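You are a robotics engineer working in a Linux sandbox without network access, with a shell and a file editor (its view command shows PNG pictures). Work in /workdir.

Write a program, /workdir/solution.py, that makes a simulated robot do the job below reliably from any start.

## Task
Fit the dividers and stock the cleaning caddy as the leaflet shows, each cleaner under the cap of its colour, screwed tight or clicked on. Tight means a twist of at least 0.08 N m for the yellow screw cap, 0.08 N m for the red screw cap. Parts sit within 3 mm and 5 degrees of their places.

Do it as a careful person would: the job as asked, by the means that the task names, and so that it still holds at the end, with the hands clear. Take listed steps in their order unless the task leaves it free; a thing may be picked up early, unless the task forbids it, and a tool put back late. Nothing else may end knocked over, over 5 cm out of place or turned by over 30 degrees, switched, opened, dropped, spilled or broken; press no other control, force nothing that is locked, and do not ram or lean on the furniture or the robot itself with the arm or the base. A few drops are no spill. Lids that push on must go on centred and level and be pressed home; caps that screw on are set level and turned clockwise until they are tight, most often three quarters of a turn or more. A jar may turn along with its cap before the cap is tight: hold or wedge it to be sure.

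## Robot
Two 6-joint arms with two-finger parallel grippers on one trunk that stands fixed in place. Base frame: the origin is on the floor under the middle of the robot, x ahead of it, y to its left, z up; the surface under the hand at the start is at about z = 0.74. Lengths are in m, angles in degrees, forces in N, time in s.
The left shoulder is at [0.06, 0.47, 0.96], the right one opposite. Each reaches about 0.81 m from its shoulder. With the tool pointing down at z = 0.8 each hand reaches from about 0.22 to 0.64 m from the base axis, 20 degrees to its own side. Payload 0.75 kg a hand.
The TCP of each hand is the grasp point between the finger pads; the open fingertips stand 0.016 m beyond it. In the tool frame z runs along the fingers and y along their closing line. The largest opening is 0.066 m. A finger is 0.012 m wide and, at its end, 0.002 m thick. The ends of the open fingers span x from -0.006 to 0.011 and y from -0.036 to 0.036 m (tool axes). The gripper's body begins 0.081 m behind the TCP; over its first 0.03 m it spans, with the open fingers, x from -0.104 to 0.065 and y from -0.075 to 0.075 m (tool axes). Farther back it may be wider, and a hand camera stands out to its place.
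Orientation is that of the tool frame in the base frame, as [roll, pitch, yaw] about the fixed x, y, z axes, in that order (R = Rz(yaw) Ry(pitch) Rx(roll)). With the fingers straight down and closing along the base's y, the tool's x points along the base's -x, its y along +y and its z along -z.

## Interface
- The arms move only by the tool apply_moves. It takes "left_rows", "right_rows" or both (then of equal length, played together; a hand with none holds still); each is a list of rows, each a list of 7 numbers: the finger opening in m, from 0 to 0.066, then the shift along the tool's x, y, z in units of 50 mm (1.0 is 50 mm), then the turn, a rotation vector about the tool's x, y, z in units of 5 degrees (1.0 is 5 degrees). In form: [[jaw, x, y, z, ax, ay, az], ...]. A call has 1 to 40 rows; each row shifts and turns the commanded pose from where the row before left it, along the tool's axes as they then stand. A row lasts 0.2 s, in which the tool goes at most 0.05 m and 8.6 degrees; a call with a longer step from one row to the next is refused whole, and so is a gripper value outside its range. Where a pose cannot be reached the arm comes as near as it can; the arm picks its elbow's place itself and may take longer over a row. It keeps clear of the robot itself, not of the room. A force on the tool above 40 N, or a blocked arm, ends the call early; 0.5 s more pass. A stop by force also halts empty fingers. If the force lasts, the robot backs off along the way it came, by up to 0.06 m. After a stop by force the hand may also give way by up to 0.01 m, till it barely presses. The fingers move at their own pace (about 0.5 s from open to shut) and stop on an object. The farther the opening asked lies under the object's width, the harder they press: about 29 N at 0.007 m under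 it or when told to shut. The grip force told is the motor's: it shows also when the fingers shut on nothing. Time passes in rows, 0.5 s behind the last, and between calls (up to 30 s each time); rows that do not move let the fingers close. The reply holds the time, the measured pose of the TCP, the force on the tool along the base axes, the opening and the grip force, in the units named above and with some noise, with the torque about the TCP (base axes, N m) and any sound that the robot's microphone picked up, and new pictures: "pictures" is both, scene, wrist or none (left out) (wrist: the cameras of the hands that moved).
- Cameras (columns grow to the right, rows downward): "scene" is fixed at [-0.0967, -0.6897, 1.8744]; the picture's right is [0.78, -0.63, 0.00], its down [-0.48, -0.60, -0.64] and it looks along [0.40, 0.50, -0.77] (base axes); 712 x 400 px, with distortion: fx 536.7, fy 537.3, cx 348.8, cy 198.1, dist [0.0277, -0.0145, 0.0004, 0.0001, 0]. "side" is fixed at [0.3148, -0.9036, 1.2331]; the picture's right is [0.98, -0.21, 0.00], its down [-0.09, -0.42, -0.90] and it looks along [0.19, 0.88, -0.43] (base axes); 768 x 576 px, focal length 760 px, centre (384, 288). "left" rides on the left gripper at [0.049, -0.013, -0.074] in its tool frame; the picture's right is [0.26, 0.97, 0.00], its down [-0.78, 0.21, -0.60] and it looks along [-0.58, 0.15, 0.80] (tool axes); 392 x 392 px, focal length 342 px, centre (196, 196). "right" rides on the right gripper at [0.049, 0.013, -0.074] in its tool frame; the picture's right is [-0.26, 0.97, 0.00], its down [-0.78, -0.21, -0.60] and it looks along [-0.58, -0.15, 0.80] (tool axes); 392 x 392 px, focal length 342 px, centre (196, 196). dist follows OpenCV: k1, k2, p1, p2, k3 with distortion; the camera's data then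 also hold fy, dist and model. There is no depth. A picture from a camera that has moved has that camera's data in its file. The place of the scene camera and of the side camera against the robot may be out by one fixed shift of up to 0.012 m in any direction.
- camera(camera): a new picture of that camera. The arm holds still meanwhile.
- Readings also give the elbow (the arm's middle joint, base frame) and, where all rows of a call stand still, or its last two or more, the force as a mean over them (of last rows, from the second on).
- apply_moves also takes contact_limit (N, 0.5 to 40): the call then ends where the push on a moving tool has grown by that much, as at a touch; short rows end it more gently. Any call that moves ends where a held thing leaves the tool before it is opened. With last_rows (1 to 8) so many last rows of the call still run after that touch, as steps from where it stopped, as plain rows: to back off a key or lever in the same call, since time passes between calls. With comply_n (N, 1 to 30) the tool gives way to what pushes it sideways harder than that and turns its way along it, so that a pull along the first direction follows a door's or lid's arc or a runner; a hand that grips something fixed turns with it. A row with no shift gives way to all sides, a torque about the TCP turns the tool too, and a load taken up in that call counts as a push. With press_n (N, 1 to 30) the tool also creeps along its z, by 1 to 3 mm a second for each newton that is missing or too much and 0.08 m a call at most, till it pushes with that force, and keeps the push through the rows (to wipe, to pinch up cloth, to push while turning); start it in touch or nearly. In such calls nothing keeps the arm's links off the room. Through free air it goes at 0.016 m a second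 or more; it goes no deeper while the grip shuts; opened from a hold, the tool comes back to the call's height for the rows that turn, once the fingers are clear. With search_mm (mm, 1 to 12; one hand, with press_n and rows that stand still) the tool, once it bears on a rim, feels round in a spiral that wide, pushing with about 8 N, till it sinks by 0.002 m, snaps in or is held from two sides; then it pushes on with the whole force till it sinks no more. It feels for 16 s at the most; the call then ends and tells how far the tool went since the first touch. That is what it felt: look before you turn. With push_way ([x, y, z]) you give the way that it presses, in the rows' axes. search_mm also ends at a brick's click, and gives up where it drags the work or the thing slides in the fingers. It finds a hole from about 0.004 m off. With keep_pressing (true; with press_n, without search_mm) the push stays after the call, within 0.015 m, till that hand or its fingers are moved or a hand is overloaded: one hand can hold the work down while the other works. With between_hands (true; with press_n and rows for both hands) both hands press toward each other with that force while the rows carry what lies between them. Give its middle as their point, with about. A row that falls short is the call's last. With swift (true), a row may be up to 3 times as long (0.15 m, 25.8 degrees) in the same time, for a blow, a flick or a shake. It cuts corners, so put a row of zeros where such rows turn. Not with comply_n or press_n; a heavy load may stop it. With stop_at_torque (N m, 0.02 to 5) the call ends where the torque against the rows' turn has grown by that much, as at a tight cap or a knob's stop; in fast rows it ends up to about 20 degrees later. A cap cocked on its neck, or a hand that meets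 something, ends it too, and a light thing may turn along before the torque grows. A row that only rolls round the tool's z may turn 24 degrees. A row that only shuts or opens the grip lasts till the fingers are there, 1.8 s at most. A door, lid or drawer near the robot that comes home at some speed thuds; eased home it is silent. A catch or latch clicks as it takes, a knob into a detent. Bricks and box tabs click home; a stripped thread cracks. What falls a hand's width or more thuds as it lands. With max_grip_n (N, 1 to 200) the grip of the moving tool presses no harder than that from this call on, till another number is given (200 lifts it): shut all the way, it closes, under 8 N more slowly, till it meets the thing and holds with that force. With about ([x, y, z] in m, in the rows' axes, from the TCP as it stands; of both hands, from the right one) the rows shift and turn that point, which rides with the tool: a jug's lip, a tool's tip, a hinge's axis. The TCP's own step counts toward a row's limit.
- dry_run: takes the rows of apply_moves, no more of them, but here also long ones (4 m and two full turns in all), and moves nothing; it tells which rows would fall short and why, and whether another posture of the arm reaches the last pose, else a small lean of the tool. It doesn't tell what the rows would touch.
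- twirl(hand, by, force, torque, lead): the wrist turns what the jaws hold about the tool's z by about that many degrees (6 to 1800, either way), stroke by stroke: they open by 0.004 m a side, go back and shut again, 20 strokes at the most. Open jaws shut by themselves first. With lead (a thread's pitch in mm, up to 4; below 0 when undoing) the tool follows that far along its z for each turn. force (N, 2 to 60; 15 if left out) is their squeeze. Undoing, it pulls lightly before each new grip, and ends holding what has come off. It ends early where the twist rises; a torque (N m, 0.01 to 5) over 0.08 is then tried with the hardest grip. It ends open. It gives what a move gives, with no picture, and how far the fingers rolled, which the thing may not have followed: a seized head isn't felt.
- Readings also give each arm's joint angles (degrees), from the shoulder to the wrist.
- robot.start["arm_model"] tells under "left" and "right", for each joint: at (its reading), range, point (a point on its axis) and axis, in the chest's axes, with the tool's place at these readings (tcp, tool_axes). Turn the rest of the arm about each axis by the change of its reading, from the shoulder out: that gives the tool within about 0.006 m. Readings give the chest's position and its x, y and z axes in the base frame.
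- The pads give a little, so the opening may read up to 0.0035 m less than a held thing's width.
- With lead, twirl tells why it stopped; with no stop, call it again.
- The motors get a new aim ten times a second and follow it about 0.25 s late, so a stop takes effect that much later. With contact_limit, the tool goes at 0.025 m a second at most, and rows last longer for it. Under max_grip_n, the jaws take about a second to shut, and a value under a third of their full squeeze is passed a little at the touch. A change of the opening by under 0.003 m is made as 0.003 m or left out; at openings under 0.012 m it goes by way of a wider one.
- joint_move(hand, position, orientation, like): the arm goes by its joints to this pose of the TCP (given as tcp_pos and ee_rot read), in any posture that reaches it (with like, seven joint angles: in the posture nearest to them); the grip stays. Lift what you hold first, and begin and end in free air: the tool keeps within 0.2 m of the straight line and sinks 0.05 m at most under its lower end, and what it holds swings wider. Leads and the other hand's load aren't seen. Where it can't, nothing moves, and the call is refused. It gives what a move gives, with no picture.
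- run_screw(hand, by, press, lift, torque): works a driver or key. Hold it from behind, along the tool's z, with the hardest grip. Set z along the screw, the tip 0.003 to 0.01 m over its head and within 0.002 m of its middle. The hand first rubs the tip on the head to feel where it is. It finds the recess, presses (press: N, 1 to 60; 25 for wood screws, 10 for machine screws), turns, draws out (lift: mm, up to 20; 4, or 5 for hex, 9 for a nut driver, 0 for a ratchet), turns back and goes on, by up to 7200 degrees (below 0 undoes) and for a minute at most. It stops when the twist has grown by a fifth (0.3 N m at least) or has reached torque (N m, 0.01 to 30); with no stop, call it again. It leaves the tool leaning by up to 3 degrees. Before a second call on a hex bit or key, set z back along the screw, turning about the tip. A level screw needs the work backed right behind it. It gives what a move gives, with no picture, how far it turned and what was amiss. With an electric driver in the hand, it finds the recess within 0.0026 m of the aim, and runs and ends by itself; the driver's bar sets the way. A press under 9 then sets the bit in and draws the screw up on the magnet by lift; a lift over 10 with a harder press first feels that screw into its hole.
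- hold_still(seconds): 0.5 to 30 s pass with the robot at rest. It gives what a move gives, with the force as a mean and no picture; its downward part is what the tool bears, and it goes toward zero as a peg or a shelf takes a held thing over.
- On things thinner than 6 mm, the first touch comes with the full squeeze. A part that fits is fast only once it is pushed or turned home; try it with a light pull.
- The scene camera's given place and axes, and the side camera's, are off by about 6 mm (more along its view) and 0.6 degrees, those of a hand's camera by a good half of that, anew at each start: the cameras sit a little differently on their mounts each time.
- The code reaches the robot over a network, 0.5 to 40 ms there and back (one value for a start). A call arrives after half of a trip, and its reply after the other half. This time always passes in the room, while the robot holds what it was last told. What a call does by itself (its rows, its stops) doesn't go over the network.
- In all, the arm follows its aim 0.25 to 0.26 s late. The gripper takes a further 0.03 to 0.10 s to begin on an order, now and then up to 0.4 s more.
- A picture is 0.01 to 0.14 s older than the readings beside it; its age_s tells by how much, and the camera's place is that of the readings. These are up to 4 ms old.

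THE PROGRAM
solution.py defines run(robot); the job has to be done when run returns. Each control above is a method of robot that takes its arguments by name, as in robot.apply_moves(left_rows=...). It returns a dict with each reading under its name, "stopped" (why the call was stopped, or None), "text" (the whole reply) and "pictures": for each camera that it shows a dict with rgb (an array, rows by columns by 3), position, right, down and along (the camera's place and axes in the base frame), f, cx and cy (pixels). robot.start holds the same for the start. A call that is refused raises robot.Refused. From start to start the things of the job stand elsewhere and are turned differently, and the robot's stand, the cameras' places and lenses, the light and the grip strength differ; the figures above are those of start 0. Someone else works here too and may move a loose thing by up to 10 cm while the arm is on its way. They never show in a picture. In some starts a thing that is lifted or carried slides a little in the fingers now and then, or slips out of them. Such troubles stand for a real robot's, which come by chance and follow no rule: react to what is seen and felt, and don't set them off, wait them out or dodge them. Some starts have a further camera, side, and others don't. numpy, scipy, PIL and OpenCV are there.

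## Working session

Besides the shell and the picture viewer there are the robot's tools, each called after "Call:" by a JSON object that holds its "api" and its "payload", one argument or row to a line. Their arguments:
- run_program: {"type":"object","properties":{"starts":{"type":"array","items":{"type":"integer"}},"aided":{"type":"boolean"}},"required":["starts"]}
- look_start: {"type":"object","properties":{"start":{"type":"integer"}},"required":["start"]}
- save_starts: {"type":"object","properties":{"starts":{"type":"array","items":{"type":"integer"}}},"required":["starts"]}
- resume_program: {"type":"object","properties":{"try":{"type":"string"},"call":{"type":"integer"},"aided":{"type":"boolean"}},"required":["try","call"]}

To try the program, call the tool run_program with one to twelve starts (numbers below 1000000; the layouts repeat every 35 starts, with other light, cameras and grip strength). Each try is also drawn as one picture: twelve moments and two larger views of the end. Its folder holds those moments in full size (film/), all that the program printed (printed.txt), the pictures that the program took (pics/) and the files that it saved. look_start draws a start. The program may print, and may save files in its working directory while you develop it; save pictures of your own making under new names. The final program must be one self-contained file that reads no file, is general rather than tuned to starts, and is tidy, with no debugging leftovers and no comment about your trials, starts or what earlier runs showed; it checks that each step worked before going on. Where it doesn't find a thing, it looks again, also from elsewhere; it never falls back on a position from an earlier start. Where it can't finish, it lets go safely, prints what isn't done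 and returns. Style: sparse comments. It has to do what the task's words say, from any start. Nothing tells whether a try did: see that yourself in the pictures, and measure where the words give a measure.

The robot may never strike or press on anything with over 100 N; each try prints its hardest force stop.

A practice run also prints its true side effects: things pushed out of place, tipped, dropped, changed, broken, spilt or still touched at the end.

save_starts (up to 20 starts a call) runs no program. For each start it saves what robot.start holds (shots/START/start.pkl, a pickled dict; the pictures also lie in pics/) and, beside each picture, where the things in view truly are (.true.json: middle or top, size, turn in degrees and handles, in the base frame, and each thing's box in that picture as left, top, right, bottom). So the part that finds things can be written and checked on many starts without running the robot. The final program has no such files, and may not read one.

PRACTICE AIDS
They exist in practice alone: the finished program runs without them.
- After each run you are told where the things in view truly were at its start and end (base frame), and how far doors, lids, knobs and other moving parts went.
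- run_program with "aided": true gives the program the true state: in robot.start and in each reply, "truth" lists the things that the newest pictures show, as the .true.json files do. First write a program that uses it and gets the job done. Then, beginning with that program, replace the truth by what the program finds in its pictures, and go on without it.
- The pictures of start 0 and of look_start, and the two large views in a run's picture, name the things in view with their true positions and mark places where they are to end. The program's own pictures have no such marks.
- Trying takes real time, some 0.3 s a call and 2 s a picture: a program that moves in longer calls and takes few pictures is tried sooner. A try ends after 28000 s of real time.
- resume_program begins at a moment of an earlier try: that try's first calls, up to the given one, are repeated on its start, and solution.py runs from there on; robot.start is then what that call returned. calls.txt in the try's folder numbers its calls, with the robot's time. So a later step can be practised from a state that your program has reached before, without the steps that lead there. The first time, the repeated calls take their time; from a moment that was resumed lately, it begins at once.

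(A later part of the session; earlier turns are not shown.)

```bash
cd /workdir && cat src/i_handle.py src/j_place.py
```

```text
PAD = np.array([1.5, 0, 6]) * MM
TIP = np.array([3.5, 0, 14.9]) * MM
SQUEEZE = {"push cap": 14}
GRIP_HEIGHTS = {"bottle": (75, 80), "shaker": (76,), "can": (88,)}
Grip = namedtuple("Grip", "cost tool point width opening")


def gripping(cost, point, R, width, opening, pad=PAD):
    point = np.array(point, float)
    return Grip(cost, frame(point - R @ pad, R), point, width, opening)


class Handling(Search):
    """Choosing grips, and picking things up and letting them go."""

    def __init__(self, robot):
        super().__init__(robot)
        self.failed, self.slanted = [], False

    def grips(self, arm, thing):
        """Ways to take a thing, as tool poses in the thing's frame."""
        if thing is self.caddy:
            spots, rolls = (0, 12, -12), (0, 5, -5, 10, -10)
            for side, x, yaw, lean, roll in product((1, -1), spots, (0, 180), range(-10, 41, 10), rolls):
                yield gripping(abs(x) + abs(lean) + 5 * abs(roll), np.array([x, side * 67.7, 49]) * MM,
                               pointing(yaw * DEG, lean * DEG, roll * DEG), 3 * MM, 0.03)
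        elif thing.kind == "divider":
            spots = (0, 18, 55, 70, 82) if thing is self.dividers[0] else (18, 32, 45)
            for x, side, yaw, lean, roll in product(spots, (1, -1), (0, 180), range(0, 41, 10), range(-36, 37, 3)):
                yield gripping(0.12 * x + 0.3 * lean + 2 * abs(roll), np.array([side * x, 0, 45]) * MM,
                               pointing(yaw * DEG, lean * DEG, roll * DEG), 3 * MM, 0.02)
        else:
            piece = self.cap_on(thing) or thing
            base, width = heading(thing.where()), 2 * piece.half[0]
            heights = GRIP_HEIGHTS.get(piece.kind, (max(12, 700 * piece.height),))
            foot = 0 if piece is thing else piece.pose[2, 3]
            yaws = base + np.arange(4) * np.pi / 2 if piece.kind == "bottle" else np.radians(np.arange(-180, 180, 15))
            rolls = (0, 3, -3) if piece in self.cleaners else (0,)
            for height, yaw, lean, roll, slack in product(heights, yaws, range(0, 36, 5), rolls, (18, 9)):
                turn = abs(wrap(yaw - self.bearing(arm, thing.centre()))) / DEG
                regrip = 100 if lean and thing.kind == "screw cap" else 0
                yield gripping(height - heights[0] + lean + regrip + 6 * abs(roll) + 0.2 * turn + 2 * (18 - slack),
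                               UP * (foot + height * MM), pointing(yaw - base, lean * DEG, roll * DEG),
                               width, min(OPEN, width + slack * MM), PAD * UP if piece.kind == "screw cap" else PAD)

    def hand_room(self, T, jaw, thing):
        return self.room(carry(T, hand_skin(round(jaw, 3))), [thing, self.cap_on(thing)])

    def squared(self, thing, tool, point):
        """The tool's pose on the thing once the fingers have squeezed it square."""
        across = tool[:3, 1] * (1, 1, 0)
        if thing.kind in ("caddy", "divider", "bottle") and not self.cap_on(thing):
            across = np.rint(across / np.abs(across).max() * 0.7)
        turn = np.cross(tool[:3, 1], across / norm(across))
        R = rot(turn * np.arcsin(norm(turn)) / max(norm(turn), 1e-9)) @ tool[:3, :3]
        return frame(point - R @ (carry(inv(tool), point) * (1, 0, 1)), R)

    def choose(self, arm, thing, places, lift, rise):
        """The easiest grip that has room and reach where the thing stands, and at one of its places if it has any."""
        T, options, grips = thing.where(), [], list(self.grips(arm, thing))
        for tool in self.failed:
            grips = [grip._replace(cost=grip.cost + 30 * (tool[:3, 0] @ grip.tool[:3, 0] > 0.75)) for grip in grips]
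        for grip in sorted(grips, key=lambda grip: grip.cost):
            if options and grip.cost > min(option[0] for option in options):
                break
            tool = T @ grip.tool
            if arm.joints(tool, 3 * DEG) is None or arm.joints(raised(tool, lift)) is None:
                continue
            spare = self.hand_room(tool, grip.opening, thing)
            if spare > MM and not places:
                options.append((grip.cost, grip, None))
            held = self.squared(thing, grip.tool, grip.point)
            for extra, place in places if spare > MM else ():
                tool = place @ held
                if arm.joints(tool, 4 * DEG) is not None and arm.joints(raised(tool, rise), 2 * DEG) is not None:
                    tool = raised(tool, 0.006 if thing.kind == "divider" else 0)
                    room = min(spare, self.hand_room(tool, min(OPEN, grip.width + 0.01), thing))
                    if room > MM:
                        options.append((grip.cost + extra + 4 * max(0, 7 - room / MM), grip, place))
        if not options:
            raise Trouble(f"no grip on the {thing.name} is in reach")
        return min(options, key=lambda option: option[0])[1:]

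    def reach_for(self, arm, thing, grip):
        """Look at a thing from close by and bring the open fingers down around it."""
        hover = max(thing.height - grip.point[2], 0.008) + 0.03
        arm.jaw = OPEN
        self.travel(arm, self.drawn_in(arm, raised(thing.where() @ grip.tool, hover)))
        thing.loosen(spread(2, 0.2, 1.5 if thing.kind == "divider" else 0, 1))
        pic = self.shoot(arm)
        shares = self.observe(arm, pic, self.known(), [thing])
        seen = max(shares.get(thing, 0), shares.get(self.cap_on(thing), 0)) > GOOD_FIT
        if len(self.failed) > 1:  # in poor light its paint has to do
            seen = seen or self.filled(arm.camera.where(), pic, thing, thing.where())[1] > 0.7
        self.failed.append(grip.tool)
        if not seen:
            raise Trouble(f"the {thing.name} is not where it was")
        arm.jaw = grip.opening
        tool = self.leaned(arm, thing.where() @ grip.tool, carry(thing.where(), grip.point))
        self.move(arm, self.drawn_in(arm, raised(tool, hover - 0.014)), pace=SLOW)
        self.move(arm, tool, pace=SLOW)
        if arm.where()[2, 3] > tool[2, 3] + (0.004 if arm.force[2] > 15 else 0.009):
            raise Trouble(f"the fingers do not come down around the {thing.name}")
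        self.settle(arm, tool, within=2.5 * MM, tries=2)
        self.failed.pop()
        return tool

    def pick(self, arm, thing, grip, lift):
        tool = self.reach_for(arm, thing, grip)
        if thing.kind == "divider":  # tip it about its foot, or it would lever its tray along
            arm.jaw, foot = 0.009, carry(inv(tool) @ thing.where(), grip.point * (1, 1, 0.2))
            self.move(arm, tool @ frame((0, foot[1], 0)), pace=SLOW)
        self.jaws(arm, 0, max_grip_n=SQUEEZE.get((self.cap_on(thing) or thing).kind, 200))
        if not grip.width - 5 * MM < arm.width < grip.width + 6 * MM or arm.width < MM:
            raise Trouble(f"the fingers missed the {thing.name}")
        thing.origin, self.slanted, on_tray = thing.where(), tilt(grip.tool) > DEG, thing.parent is None
        thing.hand_to(arm)
        thing.pose = inv(self.squared(thing, inv(thing.pose), grip.point))
        arm.held, arm.gripped = thing, min(arm.width, grip.width)
        thing.slide(1, spread(1.5, 1.5, 0.1 if self.cap_on(thing) else 0.6 if thing in self.cleaners else 2, 1.5))
        for other in self.loose(self.things) if on_tray else ():  # the tray may have shifted
            if other is not self.caddy and (other in self.cleaners) == (thing in self.cleaners):
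                other.loosen(spread(6, 0, 0, 2) if thing.kind == "divider" else spread(1, 0, 0, 0.3))
        self.move(arm, self.drawn_in(arm, raised(arm.where(), lift)), pace=0.015)

    def holding(self, arm, pose):
        """The tool's pose that puts its load at this pose."""
        return self.leaned(arm, pose @ inv(arm.held.pose), pose[:3, 3])

    def release(self, arm, parent):
        thing, arm.held = arm.held, None
        thing.hand_to(parent)
        self.jaws(arm, arm.width + 0.011)
        return thing

    def let_go(self, arm, parent, height=0.05):
        self.release(arm, parent)
        self.move(arm, self.drawn_in(arm, raised(arm.where(), height)), pace=0.015)
        self.jaws(arm, OPEN)

    @staticmethod
    def stand(thing, z, sigmas):
        thing.put(standing(*thing.pose[:2, 3], z, heading(thing.pose)), sigmas, thing.parent)

    def put_back(self, arm):
        thing = arm.held
        self.travel(arm, self.holding(arm, raised(thing.origin, 0.02)))
        self.look(arm, [thing])
        self.move(arm, self.holding(arm, thing.origin), pace=0.005, free=False)
        self.let_go(arm, None)
        thing.put(thing.origin, spread(4, 1, 0.5, 4))

    def press(self, arm, point, forces, sound):
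        """Push straight down with the fingertips, harder from one force to the next until the sound is heard."""
        options = []
        for turn in range(-90, 91, 30):
            R = pointing(self.bearing(arm, point) + turn * DEG)
            tool = self.leaned(arm, frame(point - R @ TIP, R), point)
            if arm.joints(tool, -DEG) is not None:
                room = min(0.015, self.hand_room(raised(tool, 0.02), 0.012, None), self.apart(arm, tool) / 2)
                options.append((room - abs(turn) * 2e-5, tool))
        if not options:
            raise Trouble(f"the {arm.name} hand does not reach that far")
        tool, arm.jaw = max(options, key=lambda option: option[0])[1], 0.012
        self.travel(arm, self.drawn_in(arm, raised(tool, 0.02)))
        self.move(arm, raised(tool, 0.005), pace=0.005)
        self.settle(arm, raised(tool, 0.005), TIP, 1.5 * MM)
        q = arm.joints(tool, -3 * DEG)
        give, reached = arm.give(q, TIP, -UP), 0
        for force in forces:
            self.follow({arm: [q + f * give for f in [*np.linspace(reached, force, 6), force, force]]}, free=False)
            print('     pressed',force,gap(tool,arm.where())/U)  # dbg
            reached = force
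            if sound in self.heard:
                break
        way_up = [arm.joints(self.drawn_in(arm, raised(tool, dz)), -5 * DEG) for dz in (0.01, 0.02, 0.035)]
        self.follow({arm: [q + f * give for f in np.linspace(reached, 0, 6)] + way_up}, free=False)
        self.jaws(arm, OPEN)
class Placing(Handling):
    """One hand brings a part to its seat while the other one watches."""

    def __init__(self, robot):
        super().__init__(robot)
        self.sides = []

    def host(self, part):
        return self.cleaners[self.caps.index(part)] if part in self.caps else self.caddy

    def seats(self, part):
        """The poses that a part may take on its host, each with a cost."""
        if part is self.dividers[0]:
            return [(0, standing(0, 0, CADDY_FLOOR, yaw)) for yaw in (0, np.pi)]
        if part in self.dividers:
            side = 1 if part is self.dividers[1] else -1
            return [(0, standing(side * CELL[0] / 2, 0, CADDY_FLOOR, yaw)) for yaw in (np.pi / 2, -np.pi / 2)]
        yaw = heading(part.where()) - heading(self.host(part).where())
        if part in self.caps:
            return [(0.05 * abs(turn), standing(0, 0, CAP_SEATS[self.host(part).kind], yaw + turn * DEG))
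                    for turn in range(-90, 91, 15)]
        _, _, column, row = STOCK[self.cleaners.index(part)]
        if part.kind == "bottle":
            yaw -= wrap(yaw, np.pi / 2)
        return [(100 * abs(turn), standing(column * CELL[0], row * CELL[1], CADDY_FLOOR, yaw + turn * np.pi / 2))
                for turn in (0, 1, -1)]

    def off(self, part, seat):
        return gap(self.host(part).where() @ seat, part.where())

    def over(self, arm, height):
        """The tool's pose that holds its load this high over its seat."""
        return self.holding(arm, self.host(arm.held).where() @ raised(arm.held.seat, height))

    @staticmethod
    def sight(origin, points, screens):
        distance, pieces = np.linalg.norm(points - origin, axis=1), []
        for solids, T in screens:
            T = frame(-origin) @ T
            pieces += [(None, solid, T) for solid in solids]
        return (cast(pieces, (points - origin) / distance[:, None])[1] > distance).mean()

    def post(self, worker, part, target, works, passes=()):
        """Send the free hand to where its camera has a good sight of the other one's work, from a fresh side."""
        eye, tool = self.other(worker), works[0]
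        shift = tool @ inv(worker.where())
        watched = {thing: shift @ thing.where() for thing in self.load_of(worker)} or {part: part.where()}
        if part in self.caps:
            watched[self.host(part)] = self.host(part).where()
        points = np.vstack([carry(T, skin(solid, 0.015)) for thing, T in watched.items() for solid in thing.solids])
        points = points[points[:, 2] > points[:, 2].max() - 0.045]
        points = points[::1 + len(points) // 80]
        walls = MM * np.array(block((-104, 0, 104), (-69, 69), (0, 62)))
        walls = carry(watched.get(self.caddy, self.caddy.where()), walls)
        screens = [(finger_shapes(round(worker.width, 4), False) + GRIPPER, tool), ([ROBOT_STAND], np.eye(4))]
        near = [(thing.solids, thing.where()) for thing in self.known()
                if thing not in watched and norm(thing.centre() - target) < 0.16]
        options = []
        for cost, T in self.vantages(eye, target, self.bearing(eye, target), 12 * DEG, 0.25, 90):
            lens = carry(T, eye.camera.pose[:3, 3])
            side = (lens - target) / norm(lens - target)
            stale = max([ramp(side @ used, 0.7, 0.95) for used in self.sides[-2:]], default=0)
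            edge_on = max(0, 0.5 - abs(watched[part][:3, 1] @ side)) if part in self.dividers else 0
            flat = max(0, (0.35 if part in self.caps else 0.55) - side[2])
            seen = self.sight(lens, points, screens + near) + 0.6 * self.sight(lens, walls, screens)
            remote = 2 * max(0, norm(lens - target) - 0.25) + 0.4 * ramp(lens[0], 0.19, 0.04)
            options.append((0.0015 * cost + 0.4 * stale + edge_on + 1.5 * flat + remote - seen, T))
        eye.jaw = OPEN
        self.travel(eye, self.first_clear(eye, sorted(options, key=lambda option: option[0]), works, passes))
        side = eye.camera.where()[:3, 3] - target
        self.sides.append(side / norm(side))
        print('   post az %.0f dip %.0f dist %.2f'%(np.arctan2(side[1],side[0])/DEG,np.arcsin(self.sides[-1][2])/DEG,norm(side)))  # dbg

    def watch(self, part):
        """Both cameras look at a part and its host; a host that is out of their sight is trusted."""
        host = self.host(part)
        arms = self.arms[::-1] if part.parent in self.cleaners else self.arms  # a cap's height shows best from aside
        seen = [self.look(arm, [self.caddy, host, part]) for arm in arms]
        found = {thing for shares in seen for thing, share in shares.items()
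                 if share > (FAIR_FIT if thing.parent in self.arms else GOOD_FIT)}
        found |= {thing.parent for thing in found - {part}}
        for thing in (host, part):
            if thing not in found and (thing is part or any(thing in shares for shares in seen)):
                raise Trouble(f"the {thing.name} is not seen where it should be")

    def take(self, arm, part, lift, rise):
        """Pick a part up, unless it is in the hand already, by a grip that also suits its seat."""
        if arm.held is None:
            T = self.host(part).where()
            grip, place = self.choose(arm, part, [(cost, T @ seat) for cost, seat in self.seats(part)], lift, rise)
            print('grip',part.name,grip.point/MM,'cost %.0f'%grip.cost,Rotation.from_matrix((part.where()@grip.tool)[:3,:3]).as_euler('xyz',degrees=True))  # dbg
            part.seat = inv(T) @ place
            self.pick(arm, part, grip, lift)

    def bring(self, arm, rise, sweep=()):
        part, tool = arm.held, self.over(arm, 0)
        target = carry(self.host(part).where() @ part.seat, UP * (0 if part in self.caps else 0.06))
        way = [arm.reached(q) for q in self.way_to(arm, self.over(arm, rise))]
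        self.post(arm, part, target, [tool, raised(tool, rise), *sweep], way)
        self.travel(arm, self.over(arm, rise))

    def line_up(self, arm, height, within):
        """Look and correct until the load hangs this high over its seat."""
        part = arm.held
        for k in range(5):
            self.watch(part)
            off = self.off(part, raised(part.seat, height))
            print('   off',off/U)  # dbg
            if off[2] < 5 * MM and norm(off[:2]) < within * (1 + k / 5) and norm(off[3:]) < (1.5 + k) * DEG:
                return
            self.move(arm, self.over(arm, height), pace=SLOW)
            self.settle(arm, self.over(arm, height), part.pose[:3, 3], within, 2)
        raise Trouble(f"the {part.name} does not come over its place")

    def set_down(self, arm):
        cleaner = arm.held
        for k in range(4):
            if k:
                self.move(arm, self.over(arm, 0.007), pace=0.004)
                cleaner.slide(1, spread(0.6, 1, 0.1 if self.cap_on(cleaner) else 0.4, 0.3))
            self.line_up(arm, 0.007, 3 * MM)
            self.move(arm, self.over(arm, 0.5 * MM), pace=0.004, free=False)
            print('   down',self.off(cleaner,cleaner.seat)/U)  # dbg
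            if norm(self.off(cleaner, cleaner.seat)[:2]) < (1.3 + 0.25 * k) * MM:
                break
        self.caddy.loosen(spread(1, 0, 0, 0.5))
        self.let_go(arm, self.caddy, 0.06)
        self.stand(cleaner, CADDY_FLOOR, spread(2, 0.3, 0.2, 3))
        self.watch(cleaner)
```

```bash
cd /workdir && cat src/k_caps.py src/h_search.py; cat t37.py
```

```text
STROKE = 100 * DEG
TWIST = 0.15
PUSHES = (14, 21, 28, 33)


class Capping(Placing):
    """Screwing and clicking caps on, with the left hand."""

    def sweep(self, cap, centre):
        """The tool's poses through that stroke about a screw cap which leaves the open fingers the most room."""
        options = []
        for yaw in np.radians(np.arange(-180, 180, 10)):
            poses = [frame(centre, pointing(yaw - turn)) for turn in np.linspace(0, STROKE, 7)]
            joints = [self.left.joints(T, 3 * DEG) for T in poses]
            if all(q is not None for q in joints) and np.abs(np.diff(joints, axis=0)).max() < 1:
                room = min(self.room(carry(T, hand_skin(OPEN)), [cap, self.host(cap)]) for T in poses)
                options.append((min(room, 0.012) - 0.002 * abs(joints[3][5]), poses))
        if not options:
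            raise Trouble(f"the {cap.name} is out of reach")
        return max(options, key=lambda option: option[0])[1]

    def set_on(self, cap):
        """Lower a cap until it rests on its cleaner; the hand still holds it."""
        arm, cleaner, sweep = self.left, self.host(cap), ()
        rest, above = CAP_RESTS[cleaner.kind] - CAP_SEATS[cleaner.kind], cleaner.height - CAP_SEATS[cleaner.kind]
        self.take(arm, cap, above + 0.012, above + 0.015)
        if cap.kind == "screw cap" and not self.slanted:
            sweep = self.sweep(cap, self.over(arm, rest)[:3, 3])
            cap.seat = standing(*cap.seat[:3, 3], heading(inv(cleaner.where()) @ sweep[0] @ cap.pose))
        self.bring(arm, above + 0.015, sweep)
        for _ in range(2):
            self.line_up(arm, above + 0.006, 1.3 * MM)
            self.move(arm, self.over(arm, rest - 0.002), pace=0.003, free=False)
            cleaner.loosen(spread(1, 0, 0.5, 1))
            cap.slide(0.3)
            self.watch(cap)
            off = self.off(cap, raised(cap.seat, rest))
            print('   set on',off/U); tr(self,cap.paint)  # dbg
            if norm(off[:2]) < 3 * MM and off[2] < 4.5 * MM and norm(off[3:5]) < 5 * DEG:
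                return
            self.move(arm, self.drawn_in(arm, raised(arm.where(), above + 0.01)), pace=SLOW, free=False)
            cleaner.loosen(spread(1, 0, 0.5, 1))
        raise Trouble(f"the {cap.name} does not sit level on the {cleaner.name}")

    def leave_on(self, cap, height):
        """The fingers have let go: the cap is taken to lie on its cleaner, which may have been shifted."""
        self.left.held = None
        cap.put(standing(0, 0, height), spread(0.7, 2.5, 1.5, 0), self.host(cap))
        self.host(cap).hand_to(self.caddy)
        self.stand(self.host(cap), CADDY_FLOOR, spread(3, 0.3, 0.2, 12 if cap.kind == "screw cap" else 1))
        self.caddy.loosen(spread(1, 0, 0, 0.5))

    def sits(self, cap, height):
        """Whether a cap lies level on its cleaner, no higher than this; in doubt it is looked at from other sides."""
        for k in range(3):
            if k:
                cap.loosen(spread(1, 3, 2, 0))
                self.post(self.left, cap, cap.centre(), [self.left.where()])
            self.watch(cap)
            off = self.off(cap, standing(0, 0, height))
            print('   sits',off/U); tr(self,cap.paint)  # dbg
            if norm(off[:2]) < 3 * MM and off[2] < 3 * MM and norm(off[3:5]) < 5 * DEG:
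                return True
        return False

    def lay_down(self, cap):
        rest = CAP_RESTS[self.host(cap).kind]
        self.let_go(self.left, self.host(cap), 0.035)
        self.leave_on(cap, rest)
        if not self.sits(cap, rest):
            raise Trouble(f"the {cap.name} lies askew")

    def fasten(self, cap):
        cap.put(standing(0, 0, CAP_SEATS[self.host(cap).kind]), spread(0.3, 0.4, 0.3, 0), self.host(cap))
        cap.fast = True

    def click_on(self, cap):
        arm, cleaner = self.left, self.host(cap)
        if cap.parent is not cleaner or not self.sits(cap, CAP_RESTS[cleaner.kind]):
            self.heard = ""
            self.set_on(cap)
            self.lay_down(cap)
        if "snap" not in self.heard:
            self.press(arm, cap.top(), PUSHES, "snap")
            self.leave_on(cap, CAP_SEATS[cleaner.kind])
        if not self.sits(cap, CAP_SEATS[cleaner.kind]) or "snap" not in self.heard:
            raise Trouble(f"the {cap.name} does not click on")
        self.fasten(cap)

    def straddle(self, cap):
        """Bring the open fingers down on both sides of a screw cap that lies on its bottle."""
        arm = self.left
        tool, arm.jaw = self.sweep(cap, cap.top() + UP * (PAD[2] - 0.3 * cap.height))[0], 2 * cap.half[0] + 0.016
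        self.travel(arm, self.drawn_in(arm, raised(tool, 0.03)))
        self.move(arm, tool, pace=SLOW)

    def screw_on(self, cap):
        """Turn the cap stroke by stroke; it is tight when the bottle, wedged in its cell, stops three in a row."""
        arm, bottle, stops = self.left, self.host(cap), 0
        if cap.parent is not bottle:
            self.set_on(cap)
            if self.slanted:
                self.lay_down(cap)
        if cap.parent is bottle:
            self.straddle(cap)
        start = raised(arm.where(), -0.002)
        self.leave_on(cap, CAP_SEATS["bottle"] + 0.002)
        for stroke in range(16):
            if stroke:
                arm.jaw = 2 * cap.half[0] + 0.014
                self.move(arm, start, free=False)
            reply = self.call("twirl", hand=arm.name, by=STROKE / DEG, force=15, torque=TWIST, lead=3)
            arm.jaw = min(arm.width, OPEN)
            self.take_aim(arm)
            stops = stops + 1 if "torque asked" in (reply["stopped"] or "") else 0
            if stops == 3:
                break
        self.move(arm, self.drawn_in(arm, raised(arm.where(), 0.04)), pace=0.015)
        self.jaws(arm, OPEN)
        ran_down = stops == 3 and stroke > 7
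        if not self.sits(cap, (CAP_RESTS if ran_down else CAP_SEATS)["bottle"]):
            self.unscrew(cap)
            raise Trouble(f"the {cap.name} did not take the thread")
        if stops < 3:
            raise Trouble(f"the {cap.name} is not tight yet")
        self.fasten(cap)

    def unscrew(self, cap):
        arm = self.left
        self.straddle(cap)
        self.call("twirl", hand=arm.name, by=-900, force=20, lead=-3)
        if arm.width < 2 * cap.half[0] + 0.003:
            arm.jaw, arm.held, arm.gripped = 0, cap, arm.width
            cap.put(frame(PAD * UP + UP * 0.7 * cap.height, pointing(0)), spread(2, 3, 2, 0), arm)
        else:
            arm.jaw = min(arm.width, OPEN)
        self.take_aim(arm)
# views over the table: the point in their middle, and the hand's turn and lean in degrees
SURVEY = {"left": ((0.54, 0.13, 0), (0.47, 0.27, -10), (0.45, 0.08, 15), (0.65, 0.15, -45, 10)),
          "right": ((0.55, -0.38, 0), (0.56, -0.35, 35), (0.52, -0.13, 0), (0.52, -0.1, -35))}


class Search(Body):
    """Finding the things."""

    def __init__(self, robot):
        super().__init__(robot)
        self.label_known = False

    def overview(self, arm, x, y, turn=0, lean=-8):
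        target = np.array([x, y, TABLE + 0.03])
        return self.vantage(arm, target, self.bearing(arm, target) + turn * DEG, lean * DEG, 0.38)

    def study(self, arm, pic, wanted):
        if any(divider.pose is None or divider in wanted for divider in self.loose(self.dividers)):
            self.find_rack(arm, pic)
        shares = self.observe(arm, pic, self.known(), self.things)
        missing = [thing for thing in self.loose(self.caps + self.cleaners) if thing.pose is None or thing.doubted]
        for thing in dict.fromkeys(missing + wanted):
            if shares.get(thing, 0) < GOOD_FIT and self.find(arm, pic, thing):
                shares[thing] = 1.0
        return shares

    def find_rack(self, arm, pic):
        """In their tray's clips the dividers hide each other's borders, so they are first found as one."""
        clips = {divider: y for divider, y in zip(self.dividers, CLIPS) if divider.parent is None}
        before, self.rack.solids = {divider: divider.pose for divider in clips}, rack_shape(clips)
        for divider in clips:
            divider.pose = None
        found = self.find(arm, pic, self.rack)
        for divider, y in clips.items():
            divider.pose = before[divider]
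            if found:
                divider.put(standing(0, y * MM, 0), spread(1.5, 0.5, 0.7, 0.5), self.rack)
                divider.hand_to(None)

    def calibrate(self, arm, shots):
        """The fingers show where the camera sits on the hand; the picture that agrees best with the rest is used."""
        fits = []
        for pic in shots:
            arm.took(pic)
            fits.append(self.fit_fingers(arm, pic))
        fits = [fit for fit in fits if fit[2] and fit[2].share > 0.6]
        if fits:
            self.belief.fuse(*min(fits, key=lambda a: sum(norm((a[2].step - b[2].step)[:3]) for b in fits)))

    def survey(self):
        """Look over the table. The pictures are gone through twice, as the first pass finds the wrists' errors."""
        shots = {arm: [] for arm in self.arms}
        for arm in self.arms:
            arm.jaw = OPEN
        for k in range(4):
            self.follow({arm: self.way_to(arm, self.overview(arm, *SURVEY[arm.name][k])) for arm in self.arms})
            for arm in self.arms:
                shots[arm].append(self.snap(arm))
        for arm in self.arms:
            arm.gains = white_balance(shots[arm])
            shots[arm] = [Picture(data, arm.gains) for data in shots[arm]]
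            self.calibrate(arm, shots[arm])
        prior = self.belief.P.copy()
        for _ in range(2):
            self.belief.P, self.label_known = prior.copy(), False
            for thing in [*self.things, self.rack]:
                thing.pose = None
            for arm in self.arms:
                arm.errors[[0, *range(6, 18)]] = 0
            for k in range(4):
                for arm in self.arms:
                    arm.took(shots[arm][k])
                for arm in self.arms:
                    self.study(arm, shots[arm][k], [self.caddy] if self.caddy.pose is None else [])
                    self.read_label(arm, shots[arm][k])

    def read_label(self, arm, pic):
        side = self.label_side(arm, pic) if self.caddy.pose is not None and not self.label_known else 0
        if side:
            self.label_known = True
            self.caddy.pose = self.caddy.pose @ standing(0, 0, 0, (side < 0) * np.pi)

    def seek(self, arm, thing):
        """Look for a thing around its last known place, then all over the table."""
        spots = [] if thing.pose is None else [(*thing.centre()[:2], turn) for turn in (0, 40, -40)]
        tries = [(arm, spot) for spot in spots + list(SURVEY[arm.name])]
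        tries += [(each, (x, -y * each.side, turn)) for each in (arm, self.other(arm))
                  for x, y, turn in product((0.55, 0.33), (0.1, 0.28, 0.45), (-25, 25))]
        for each, spot in tries:
            if each.held:
                continue
            try:
                self.travel(each, self.overview(each, *spot))
            except Trouble:
                continue
            if self.study(each, self.shoot(each), [thing]).get(thing, 0) > GOOD_FIT:
                return
        raise Trouble(f"the {thing.name} cannot be found")

    def find_label(self):
        arm = self.right
        for k in range(6):
            if self.label_known:
                return
            T = self.caddy.where()
            facing = heading(T) + np.pi / 2
            facing = wrap(facing - self.bearing(arm, T[:3, 3]), np.pi) + self.bearing(arm, T[:3, 3]) + (k % 2) * np.pi
            eye = arm if k < 4 else self.left
            try:
                self.travel(eye, self.vantage(eye, self.caddy.centre(), wrap(facing), 0, 0.28 + 0.04 * (k // 2)))
            except Trouble:
                continue
            pic = self.shoot(eye)
            self.study(eye, pic, [self.caddy])
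            self.read_label(eye, pic)
        if not self.label_known:
            raise Trouble("the caddy's label cannot be seen")
from t36 import *
import lib
for t in D['031_start47'][0][2]['truth']: print(t['name'],t['size'],t['foot_top_z'])
def caps(dr,dh=0):
    def f(job):
        fresh(job)
        for cap in job.caps: r,h=CAP_SIZES[job.host(cap).kind];cap.solids=cap_shape(cap.paint,r+dr,h+dh)
    f.__name__=f'caps {dr} {dh}';return f
def caddy(sx,sy):
    def f(job):
        fresh(job);job.caddy.solids=[Solid(s.verts/MM*(sx,sy,1),s.paint,s.traced) for s in job.caddy.solids]
    f.__name__=f'caddy {sx} {sy}';return f
def bodies(k):
    def f(job):
        fresh(job)
        for c in job.cleaners: c.solids=[Solid(s.verts/MM*(k,k,1),s.paint,s.traced) for s in c.solids]
    f.__name__=f'bodies {k}';return f
for f in(caps(0.2),caps(0,-0.7),caddy(1.005,1.005),bodies(1.008)): trial(f)
```

```bash
cd /workdir && cat src/f_scene.py src/d_belief.py
```

```text
FAIR_FIT, GOOD_FIT, CLEAR_FIT = 0.32, 0.42, 0.6
PLAINNESS = {"screw cap": 0, "push cap": 0, "bottle": 1, "caddy": 2, "can": 3, "shaker": 3, "divider": 4}
DEBUG = False  # dbg


class Scene:
    """The things of the job, and what the hands' cameras tell about them."""

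    def __init__(self, start):
        belief = self.belief = Belief()
        self.left, self.right = Arm(belief, "left", start), Arm(belief, "right", start)
        self.arms = (self.left, self.right)
        self.caddy = Thing(belief, "caddy", "caddy", "white", caddy_shape())
        self.dividers = [Thing(belief, "long divider", "divider", "teal", long_shape())] + [
            Thing(belief, f"short divider {k}", "divider", "teal", short_shape()) for k in (1, 2)]
        self.cleaners = [Thing(belief, f"{colour} {kind}", kind, colour, CLEANER_SHAPES[kind](colour))
                         for colour, kind, _, _ in STOCK]
        self.caps = [Thing(belief, f"{colour} cap", "screw cap" if kind == "bottle" else "push cap", colour,
                           cap_shape(colour, *CAP_SIZES[kind])) for colour, kind, _, _ in STOCK]
        self.rack = Thing(belief, "rack", "rack", "teal", rack_shape(dict(zip(self.dividers, CLIPS))))
        self.tray = Thing(belief, "tray", "tray", "none", tray_shape())
        self.tray.put(np.eye(4), np.zeros(6), self.rack)
        self.things = [self.caddy] + self.dividers + self.cleaners + self.caps

    def known(self):
        return [thing for thing in self.things if thing.pose is not None]

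    def cap_on(self, thing):
        return next((cap for cap in self.caps if cap.parent is thing), None)

    @staticmethod
    def loose(things):
        return [thing for thing in things if thing.parent is None]

    def pieces(self, C, without=None, toward=None):
        """The solids that a camera at C may see; with toward, only those in line with that thing."""
        back = inv(C)
        pieces = [("stand", ROBOT_STAND, back)]
        for thing in self.known():
            T = back @ thing.where()
            if thing is not without and (toward is None or self.in_line(C[:3, 3], thing, toward)):
                pieces += [(thing.name, solid, T) for solid in thing.solids]
        for arm in self.arms:
            T = back @ arm.where()
            if arm.fingers is not without:
                own = norm(C[:3, 3] - arm.camera.where()[:3, 3]) < MM
                solids = finger_shapes(round(arm.width, 4), False) + ([] if own else GRIPPER)
                pieces += [(arm.name, solid, T) for solid in solids]
        return pieces

    @staticmethod
    def in_line(eye, a, b):
        u, v = a.centre() - eye, b.centre() - eye
        apart = np.arccos(np.clip(u @ v / norm(u) / norm(v), -1, 1))
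        return apart < np.arcsin(min(1, a.radius / norm(u))) + np.arcsin(min(1, b.radius / norm(v))) + 0.1

    def fit(self, arm, pic, node, within=None):
        T, G, S = self.belief.between(arm.camera, node)
        others = self.pieces(arm.camera.where(), node, node if isinstance(node, Thing) else None)
        return G, S, trace(pic, node, T, S, others, within)

    def fit_fingers(self, arm, pic):
        arm.fingers.solids = finger_shapes(round(arm.width, 4), True)
        return self.fit(arm, pic, arm.fingers)

    @staticmethod
    def in_view(arm, pic, thing):
        Q = carry(inv(arm.camera.where()), thing.centre())
        margin = thing.radius / max(Q[2], 0.05) * pic.focal[0] * 0.7
        return Q[2] > 0.03 and norm(Q) < 0.65 and pic.inside(pic.project(Q[None]), -margin)[0]

    def observe(self, arm, pic, things, focus):
        """Refine the things' poses from a picture, the plainest first; returns the share found of each outline."""
        shares, eye = {}, arm.camera.where()[:3, 3]
        queue = [thing for thing in things if thing.pose is not None and self.in_view(arm, pic, thing)]
        queue.sort(key=lambda thing: (PLAINNESS[thing.kind], norm(thing.centre() - eye)))
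        for last in (False, True):
            waiting, queue = queue, []
            for thing in waiting:
                fitted = thing.fast and thing in self.dividers
                if fitted and (self.caddy in queue or shares.get(self.caddy, 1) < GOOD_FIT):
                    queue.append(thing)  # its few borders are easily mistaken while the caddy is in doubt
                    continue
                G, S, fit = self.fit(arm, pic, thing)
                if fit is None or self.mistakable(arm, thing, S):
                    continue
                if fit.share < CLEAR_FIT:
                    if not last:
                        queue.append(thing)
                        continue
                    if fit.points < 30 or fitted or self.hidden(arm, pic, thing):
                        continue
                    if thing in [self.cap_on(sought) or sought for sought in focus]:
                        G, S, fit = self.refit(arm, pic, thing, fit) or (G, S, fit)
                if fit.share > GOOD_FIT:
                    self.belief.fuse(G, S, fit._replace(information=fit.information * ramp(fit.share, 0.35, 0.8)))
                shares[thing], thing.doubted = fit.share, fit.share < (GOOD_FIT if thing.doubted else 0.15)
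        return shares

    def mistakable(self, arm, thing, S):
        """Whether a divider's place is so uncertain that its neighbour could be taken for it."""
        across = arm.camera.where()[:3, :3].T @ thing.where()[:3, 1]
        return thing in self.dividers and across @ S[:3, :3] @ across > 0.011 ** 2

    def hidden(self, arm, pic, thing):
        return (thing is not self.caddy and not thing.rides_on(arm)
                and self.filled(arm.camera.where(), pic, thing, thing.where())[0] < 0.25)

    def refit(self, arm, pic, thing, poor):
        """A clearly better fit on the idea that the thing has been pushed, or has slid in the fingers."""
        saved, moved = self.belief.P.copy(), thing.parent if thing.fast else thing
        if moved.parent in self.arms:
            moved.slide(1)
        elif moved.parent in self.cleaners:
            moved.loosen(spread(3, 3, 4, 0))
        else:
            moved.loosen(spread(6, 1, 3 if moved.kind == "divider" else 0.5, 4))
        G, S, fit = self.fit(arm, pic, thing)
        if fit and fit.share > max(0.52, poor.share + 0.25) and fit.points > 0.6 * poor.points:
            print('   refit',thing.name,'%.2f -> %.2f'%(poor.share,fit.share),fit.step/U)  # dbg
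            return G, S, fit
        self.belief.P = saved

    @staticmethod
    def on_level(C, pic, uv, z):
        rays = pic.rays(uv) @ C[:3, :3].T
        return C[:3, 3] + rays * ((z - C[2, 3]) / np.minimum(rays[:, 2], -0.05))[:, None]

    @staticmethod
    def silhouette(C, pic, thing, pose, paint, grow=0):
        mask, T = np.zeros(pic.rgb.shape[:2], np.uint8), inv(C) @ pose
        for solid in thing.solids:
            Q = carry(T, solid.verts)
            if solid.paint == paint and Q[:, 2].min() > 0.01:
                cv2.fillConvexPoly(mask, cv2.convexHull(np.rint(pic.project(Q)).astype(np.int32)), 1)
        return cv2.dilate(mask, np.ones((2 * grow + 1,) * 2, np.uint8)) > 0

    def unclaimed(self, C, pic, thing):
        """Where the picture has the thing's paint and no other known thing accounts for it."""
        mask = pic.paint[thing.paint] > 0.5
        for other in self.known():
            if other is not thing and any(solid.paint == thing.paint for solid in other.solids):
                mask &= ~self.silhouette(C, pic, other, other.where(), thing.paint, 3)
        return mask

    def blob_guesses(self, C, pic, thing):
        mask, foot, guesses = self.unclaimed(C, pic, thing), TABLE + TRAY, []
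        _, labels, stats, _ = cv2.connectedComponentsWithStats(mask.astype(np.uint8), connectivity=4)
        for k in 1 + np.flatnonzero(stats[1:, cv2.CC_STAT_AREA] > 120):
            blob, options = np.argwhere(labels == k)[:, ::-1], []
            for level in (0.15, 0.3, 0.45, 0.6, 0.75) if thing in self.cleaners else (0.55,):
                points = self.on_level(C, pic, blob, foot + level * thing.height)[:, :2]
                centre, yaw = points.mean(0), 0.0
                if thing.kind == "divider":
                    along = np.linalg.eigh(np.cov(points.T))[1][:, 1]
                    ends = np.percentile((points - centre) @ along, [1, 99])
                    slant = thing.height * abs((centre - C[:2, 3]) @ along) / (C[2, 3] - foot - level * thing.height)
                    if not 0.55 < np.ptp(ends) / (2 * thing.half[0] + slant) < 1.2:
                        continue
                    centre, yaw = centre + along * ends.mean(), np.arctan2(along[1], along[0])
                if 0.15 < centre[0] < (0.77 if thing.kind == "divider" else 0.72) and abs(centre[1]) < 0.65:
                    shape = self.silhouette(C, pic, thing, standing(*centre, foot, yaw), thing.paint)
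                    covered, area = (shape & mask).sum(), shape.sum()
                    if covered > (0.07 if thing in self.cleaners else 0.15) * area and len(blob) < 1.8 * area:
                        options.append((covered - 0.2 * area, centre, yaw))
            if options:
                _, centre, yaw = max(options, key=lambda option: option[0])
                guesses += [(standing(*centre, foot, yaw + turn * DEG), blob)
                            for turn in ((0, 30, -30) if thing.kind == "bottle" else (0,))]
        return guesses

    def rack_guesses(self, C, pic):
        """Slide the rack's shape, at many headings, over each large patch of its paint."""
        mask, foot, peaks = self.unclaimed(C, pic, self.rack), TABLE + TRAY, []
        vote = (np.where(mask, 1, -1) * (1 - pic.paint["dark"])).astype(np.float32)
        vote = cv2.copyMakeBorder(cv2.resize(vote, None, fx=0.5, fy=0.5, interpolation=cv2.INTER_AREA), *[24] * 4, 0)
        _, _, stats, middles = cv2.connectedComponentsWithStats(mask.astype(np.uint8))
        last = self.rack.pose
        yaws = np.arange(0, 360, 12) * DEG if last is None else heading(last) + np.arange(-36, 37, 12) * DEG
        for uv in middles[1:][stats[1:, cv2.CC_STAT_AREA] > 700]:
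            for yaw in yaws:
                at = uv
                for _ in range(2):
                    pose = standing(*self.on_level(C, pic, at, foot + 0.03)[0, :2], foot, yaw)
                    shape = self.silhouette(C, pic, self.rack, pose, "teal")[::2, ::2].astype(np.float32)
                    _, score, _, shift = cv2.minMaxLoc(cv2.matchTemplate(vote, shape, cv2.TM_CCORR))
                    at = at + 2 * (np.array(shift) - 24)
                peaks.append((score, standing(*self.on_level(C, pic, at, foot + 0.03)[0, :2], foot, yaw)))
        peaks.sort(key=lambda peak: -peak[0])
        return [(T, np.argwhere(mask & self.silhouette(C, pic, self.rack, T, "teal", 20))[:, ::-1])
                for score, T in peaks[:3] if score > 300]

    def caddy_guesses(self, C, pic):
        """Slide the rim's shape, at many headings, over a map of all that is not table."""
        pitch, corner = 4 * MM, np.array([0.05, -0.6])
        cells = np.stack(np.meshgrid(np.arange(190), np.arange(300), indexing="ij"), -1)
        Q = carry(inv(C), np.dstack([corner + cells * pitch, np.full(cells.shape[:2], TABLE + CADDY_RIM)]))
        uv = pic.project(np.maximum(Q, (-9, -9, 0.01)).reshape(-1, 3)).reshape(cells.shape)
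        solid = pic.paint["white"]
        if any(thing.parent is self.caddy for thing in self.known()):
            solid = np.max([solid] + [pic.paint[name] for name in HUES], axis=0)
        seen = pic.inside(uv) * (1 - sample(pic.paint["dark"], uv))
        top = (seen * (sample(solid, uv) - 0.5)).astype(np.float32)
        offsets = np.stack(np.meshgrid(*[np.arange(-38, 39) * pitch] * 2, indexing="ij"), -1)
        peaks, last = [], 0 if self.caddy.pose is None else heading(self.caddy.where())
        for yaw in last + np.radians(np.arange(-90, 90, 10)):
            out = (np.abs(offsets @ about(2, yaw)[:2, :2]) - (0.105, 0.069)).max(-1)
            inner, ring = out < 0, (out > 0.008) & (out < 0.032)
            score = cv2.filter2D(top, -1, inner / inner.sum() - ring / ring.sum(), borderType=cv2.BORDER_CONSTANT)
            score[int((0.68 - corner[0]) / pitch):] = -1
            cell = np.unravel_index(score.argmax(), score.shape)
            peaks.append((score.max(), standing(*(corner + np.array(cell) * pitch), TABLE, yaw)))
        peaks.sort(key=lambda peak: -peak[0])
        return [(T, None) for score, T in peaks[:4] if score > 0.3]

    def filled(self, C, pic, thing, pose):
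        """How much of the thing shows at this pose, and the share of that which has its paint; labels are left out."""
        T = inv(C) @ pose
        corners = pic.project(np.maximum(np.vstack([carry(T, solid.verts) for solid in thing.solids]), (-9, -9, 0.02)))
        uv = np.stack(np.meshgrid(*np.linspace(corners.min(0), corners.max(0), 30).T), -1).reshape(-1, 2)
        rays = pic.rays(uv)
        which, depth = cast([(thing.name, solid, T) for solid in thing.solids], rays)
        uv, rays, depth, which = (a[which >= 0] for a in (uv, rays, depth, which))
        shown = pic.inside(uv, 0) & (cast(self.pieces(C, thing, thing), rays)[1] > depth)
        plain = shown & (np.array([solid.paint for solid in thing.solids])[which] == thing.paint)
        if thing in self.cleaners:
            plain &= carry(inv(T), rays * depth[:, None])[:, 2] > 0.68 * thing.height
        if plain.sum() < 5:
            return shown.sum() / max(len(shown), 1), 0.0
        painted = sample(pic.paint[thing.paint], uv[None, plain]) > (0.5 if thing is self.caddy else 0.2)
        return shown.mean(), painted.mean()

    def find(self, arm, pic, thing):
        """Search a picture for a thing, wherever it may stand."""
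        C, best = arm.camera.where(), None
        before, saved = (thing.pose, thing.parent), self.belief.P.copy()
        sigmas = {"caddy": spread(50, 0.2, 0.1, 8), "divider": spread(50, 1, 0.7, 8), "rack": spread(50, 0.5, 0.2, 6),
                  "bottle": spread(50, 1.5, 0.2, 12)}.get(thing.kind, spread(50, 2, 0.2, 0.5))
        guesses = (self.caddy_guesses(C, pic) if thing is self.caddy
                   else self.rack_guesses(C, pic) if thing is self.rack else self.blob_guesses(C, pic, thing))
        for T, blob in guesses:
            thing.put(T, sigmas)
            G, S, fit = self.fit(arm, pic, thing, within=12)
            if fit is None or fit.points < (100 if thing in (self.caddy, self.rack) else 25):
                continue
            thing.pose = C @ nudge(inv(C) @ T, fit.step)
            shown, fill = self.filled(C, pic, thing, thing.pose)
            fill = ramp(fill, 0.7, 0.9) if thing in self.caps else ramp(fill, 0.55, 0.8)
            merit = fit.share * ramp(shown, 0.45, 0.65) * fill
            if blob is not None:
                merit *= self.silhouette(C, pic, thing, thing.pose, thing.paint, 2)[blob[:, 1], blob[:, 0]].mean() ** 2
            if DEBUG: print('      ',thing.name,thing.pose[:3,3],'share %.2f n %d shown %.2f fill %.2f merit %.2f'%(fit.share,fit.points,shown,fill,merit),self.crowded(thing))  # dbg
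            if merit > (best[0] if best else 0.42) and not self.crowded(thing):
                best = merit, T[2, 3], thing.pose, fit
        if best is None:
            (thing.pose, thing.parent), self.belief.P = before, saved
            return False
        # start anew from the fitted place, so that the guess's own error is not laid to the arm
        _, foot, found, fit = best
        sight = found[:3, 3] - C[:3, 3]
        thing.put(standing(*C[:3, 3] + sight * (foot - C[2, 3]) / sight[2], heading(found)), sigmas)
        T, G, S = self.belief.between(arm.camera, thing)
        self.belief.fuse(G, S, fit._replace(step=gap(T, inv(C) @ found)))
        thing.doubted = False
        return True

    def crowded(self, thing):
        """Whether this pose would put the thing and another loose one in the same place."""
        for other in self.known():
            if other is not thing and other.parent is None and not other.doubted:
                for a, b in ((thing, other), (other, thing)):
                    if (np.abs(carry(inv(a.where()), b.centre())[:2]) < a.half + 0.3 * b.half.min()).all():
                        return True
        return False

    def label_side(self, arm, pic):
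        """+1 if the picture shows the label where the caddy's pose has it, -1 if opposite, 0 if it cannot tell."""
        C, T = arm.camera.where(), self.caddy.where()
        for side in (1, -1):
            patch = carry(T, MM * np.array(block(np.arange(-38, 39, 4), (-69.5 * side,), np.arange(20, 45, 4))))
            sight = C[:3, 3] - patch.mean(0)
            if -side * T[:3, 1] @ sight < 0.17 * norm(sight):
                continue
            Q = carry(inv(C), patch)
            distance = np.linalg.norm(Q, axis=1)
            uv = pic.project(Q)
            shown = pic.inside(uv) & (cast(self.pieces(C), Q / distance[:, None])[1] > distance - 3 * MM)
            if shown.mean() > 0.35:
                teal, white = (sample(pic.paint[name], uv[None, shown]).mean() for name in ("teal", "white"))
                return side if teal > 0.25 else -side if teal < 0.04 and white > 0.5 else 0
        return 0
SLIP = np.array([4 * MM, 0.7 * MM, 6 * MM, 1.5 * DEG, 6 * DEG, 1.5 * DEG])


def lever(R, p):
    """Maps a shift, and a turn about p, both in the axes R, to a twist about the base origin."""
    return np.block([[R, skew(p) @ R], [np.zeros((3, 3)), R]])


class Belief:
    """A Kalman filter over the errors of both arms, of their cameras and of every thing's pose."""

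    def __init__(self):
        self.P, self.members = np.zeros((0, 0)), []

    def enrol(self, member, sigmas):
        first = len(self.P)
        self.P = block_diag(self.P, np.diag(sigmas ** 2))
        self.members.append(member)
        return np.arange(first, len(self.P))

    def fade(self, slots, keep, sigmas):
        self.P[slots] *= keep
        self.P[:, slots] *= keep
        self.P[slots, slots] += sigmas ** 2

    def between(self, camera, node):
        """The node's pose in the camera, how the errors bear on it, and its covariance."""
        C, T = camera.where(), node.where()
        G = np.linalg.solve(lever(C[:3, :3], T[:3, 3]), node.jacobian() - camera.jacobian())
        return inv(C) @ T, G, G @ self.P @ G.T + np.diag(spread(0.1, 0.1, 0.05, 0.05) ** 2)

    def fuse(self, G, S, fit):
        PG, H = self.P @ G.T, fit.information
        change = PG @ np.linalg.solve(S, fit.step)
        self.P -= PG @ np.linalg.solve(np.eye(6) + H @ S, H) @ PG.T
        self.P = (self.P + self.P.T) / 2
        for member in self.members:
            member.correct(change[member.slots])


class Node:
    """An estimated pose, held in the frame of the hand or thing that carries it."""

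    label = (0, 0)

    def __init__(self, belief, name, solids=(), pose=None, parent=None, sigmas=np.zeros(6)):
        self.belief, self.name, self.solids, self.pose, self.parent = belief, name, solids, pose, parent
        self.slots = belief.enrol(self, sigmas)

    def where(self):
        return self.pose if self.parent is None else self.parent.where() @ self.pose

    def jacobian(self):
        J = np.zeros((6, len(self.belief.P))) if self.parent is None else self.parent.jacobian()
        axes = np.eye(3) if self.parent is None else self.parent.where()[:3, :3]
        J[:, self.slots] += lever(axes, self.where()[:3, 3])
        return J

    def correct(self, change):
        if self.pose is not None:
            self.pose = nudge(self.pose, change)

    def loosen(self, sigmas):
        self.belief.fade(self.slots, 1, sigmas)

    def slide(self, share, sigmas=SLIP):
        """Allow for a held thing's slip: it shifts between the pads and swings about the line through them."""
        B = np.linalg.inv(lever(np.eye(3), self.pose[:3, 3])) * sigmas * share
        self.belief.P[np.ix_(self.slots, self.slots)] += B @ B.T

    def put(self, pose, sigmas, parent=None):
        self.pose, self.parent = pose, parent
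        self.belief.fade(self.slots, 0, sigmas)

    def hand_to(self, parent):
        T, J, P = self.where(), self.jacobian(), self.belief.P
        if parent is None:
            M = np.linalg.solve(lever(np.eye(3), T[:3, 3]), J)
        else:
            M = np.linalg.solve(lever(parent.where()[:3, :3], T[:3, 3]), J - parent.jacobian())
            T = inv(parent.where()) @ T
        P[self.slots] = M @ P
        P[:, self.slots] = P @ M.T
        self.pose, self.parent = T, parent


class Thing(Node):
    def __init__(self, belief, name, kind, paint, solids):
        super().__init__(belief, name, solids)
        self.kind, self.paint, self.seat, self.origin = kind, paint, None, None
        self.fast = self.doubted = False
        corners = np.vstack([solid.verts for solid in solids])
        self.half, self.height = corners.max(0)[:2], corners[:, 2].max()
        if kind in ("can", "shaker"):
            self.label = 0.4 * self.height, 0.27 * self.height
        self.middle = UP * self.height / 2
        self.radius = np.linalg.norm(corners - self.middle, axis=1).max()

    def rides_on(self, carrier):
        return self.parent is carrier or isinstance(self.parent, Thing) and self.parent.rides_on(carrier)

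    def centre(self):
        return carry(self.where(), self.middle)

    def top(self):
        return carry(self.where(), UP * self.height)
```

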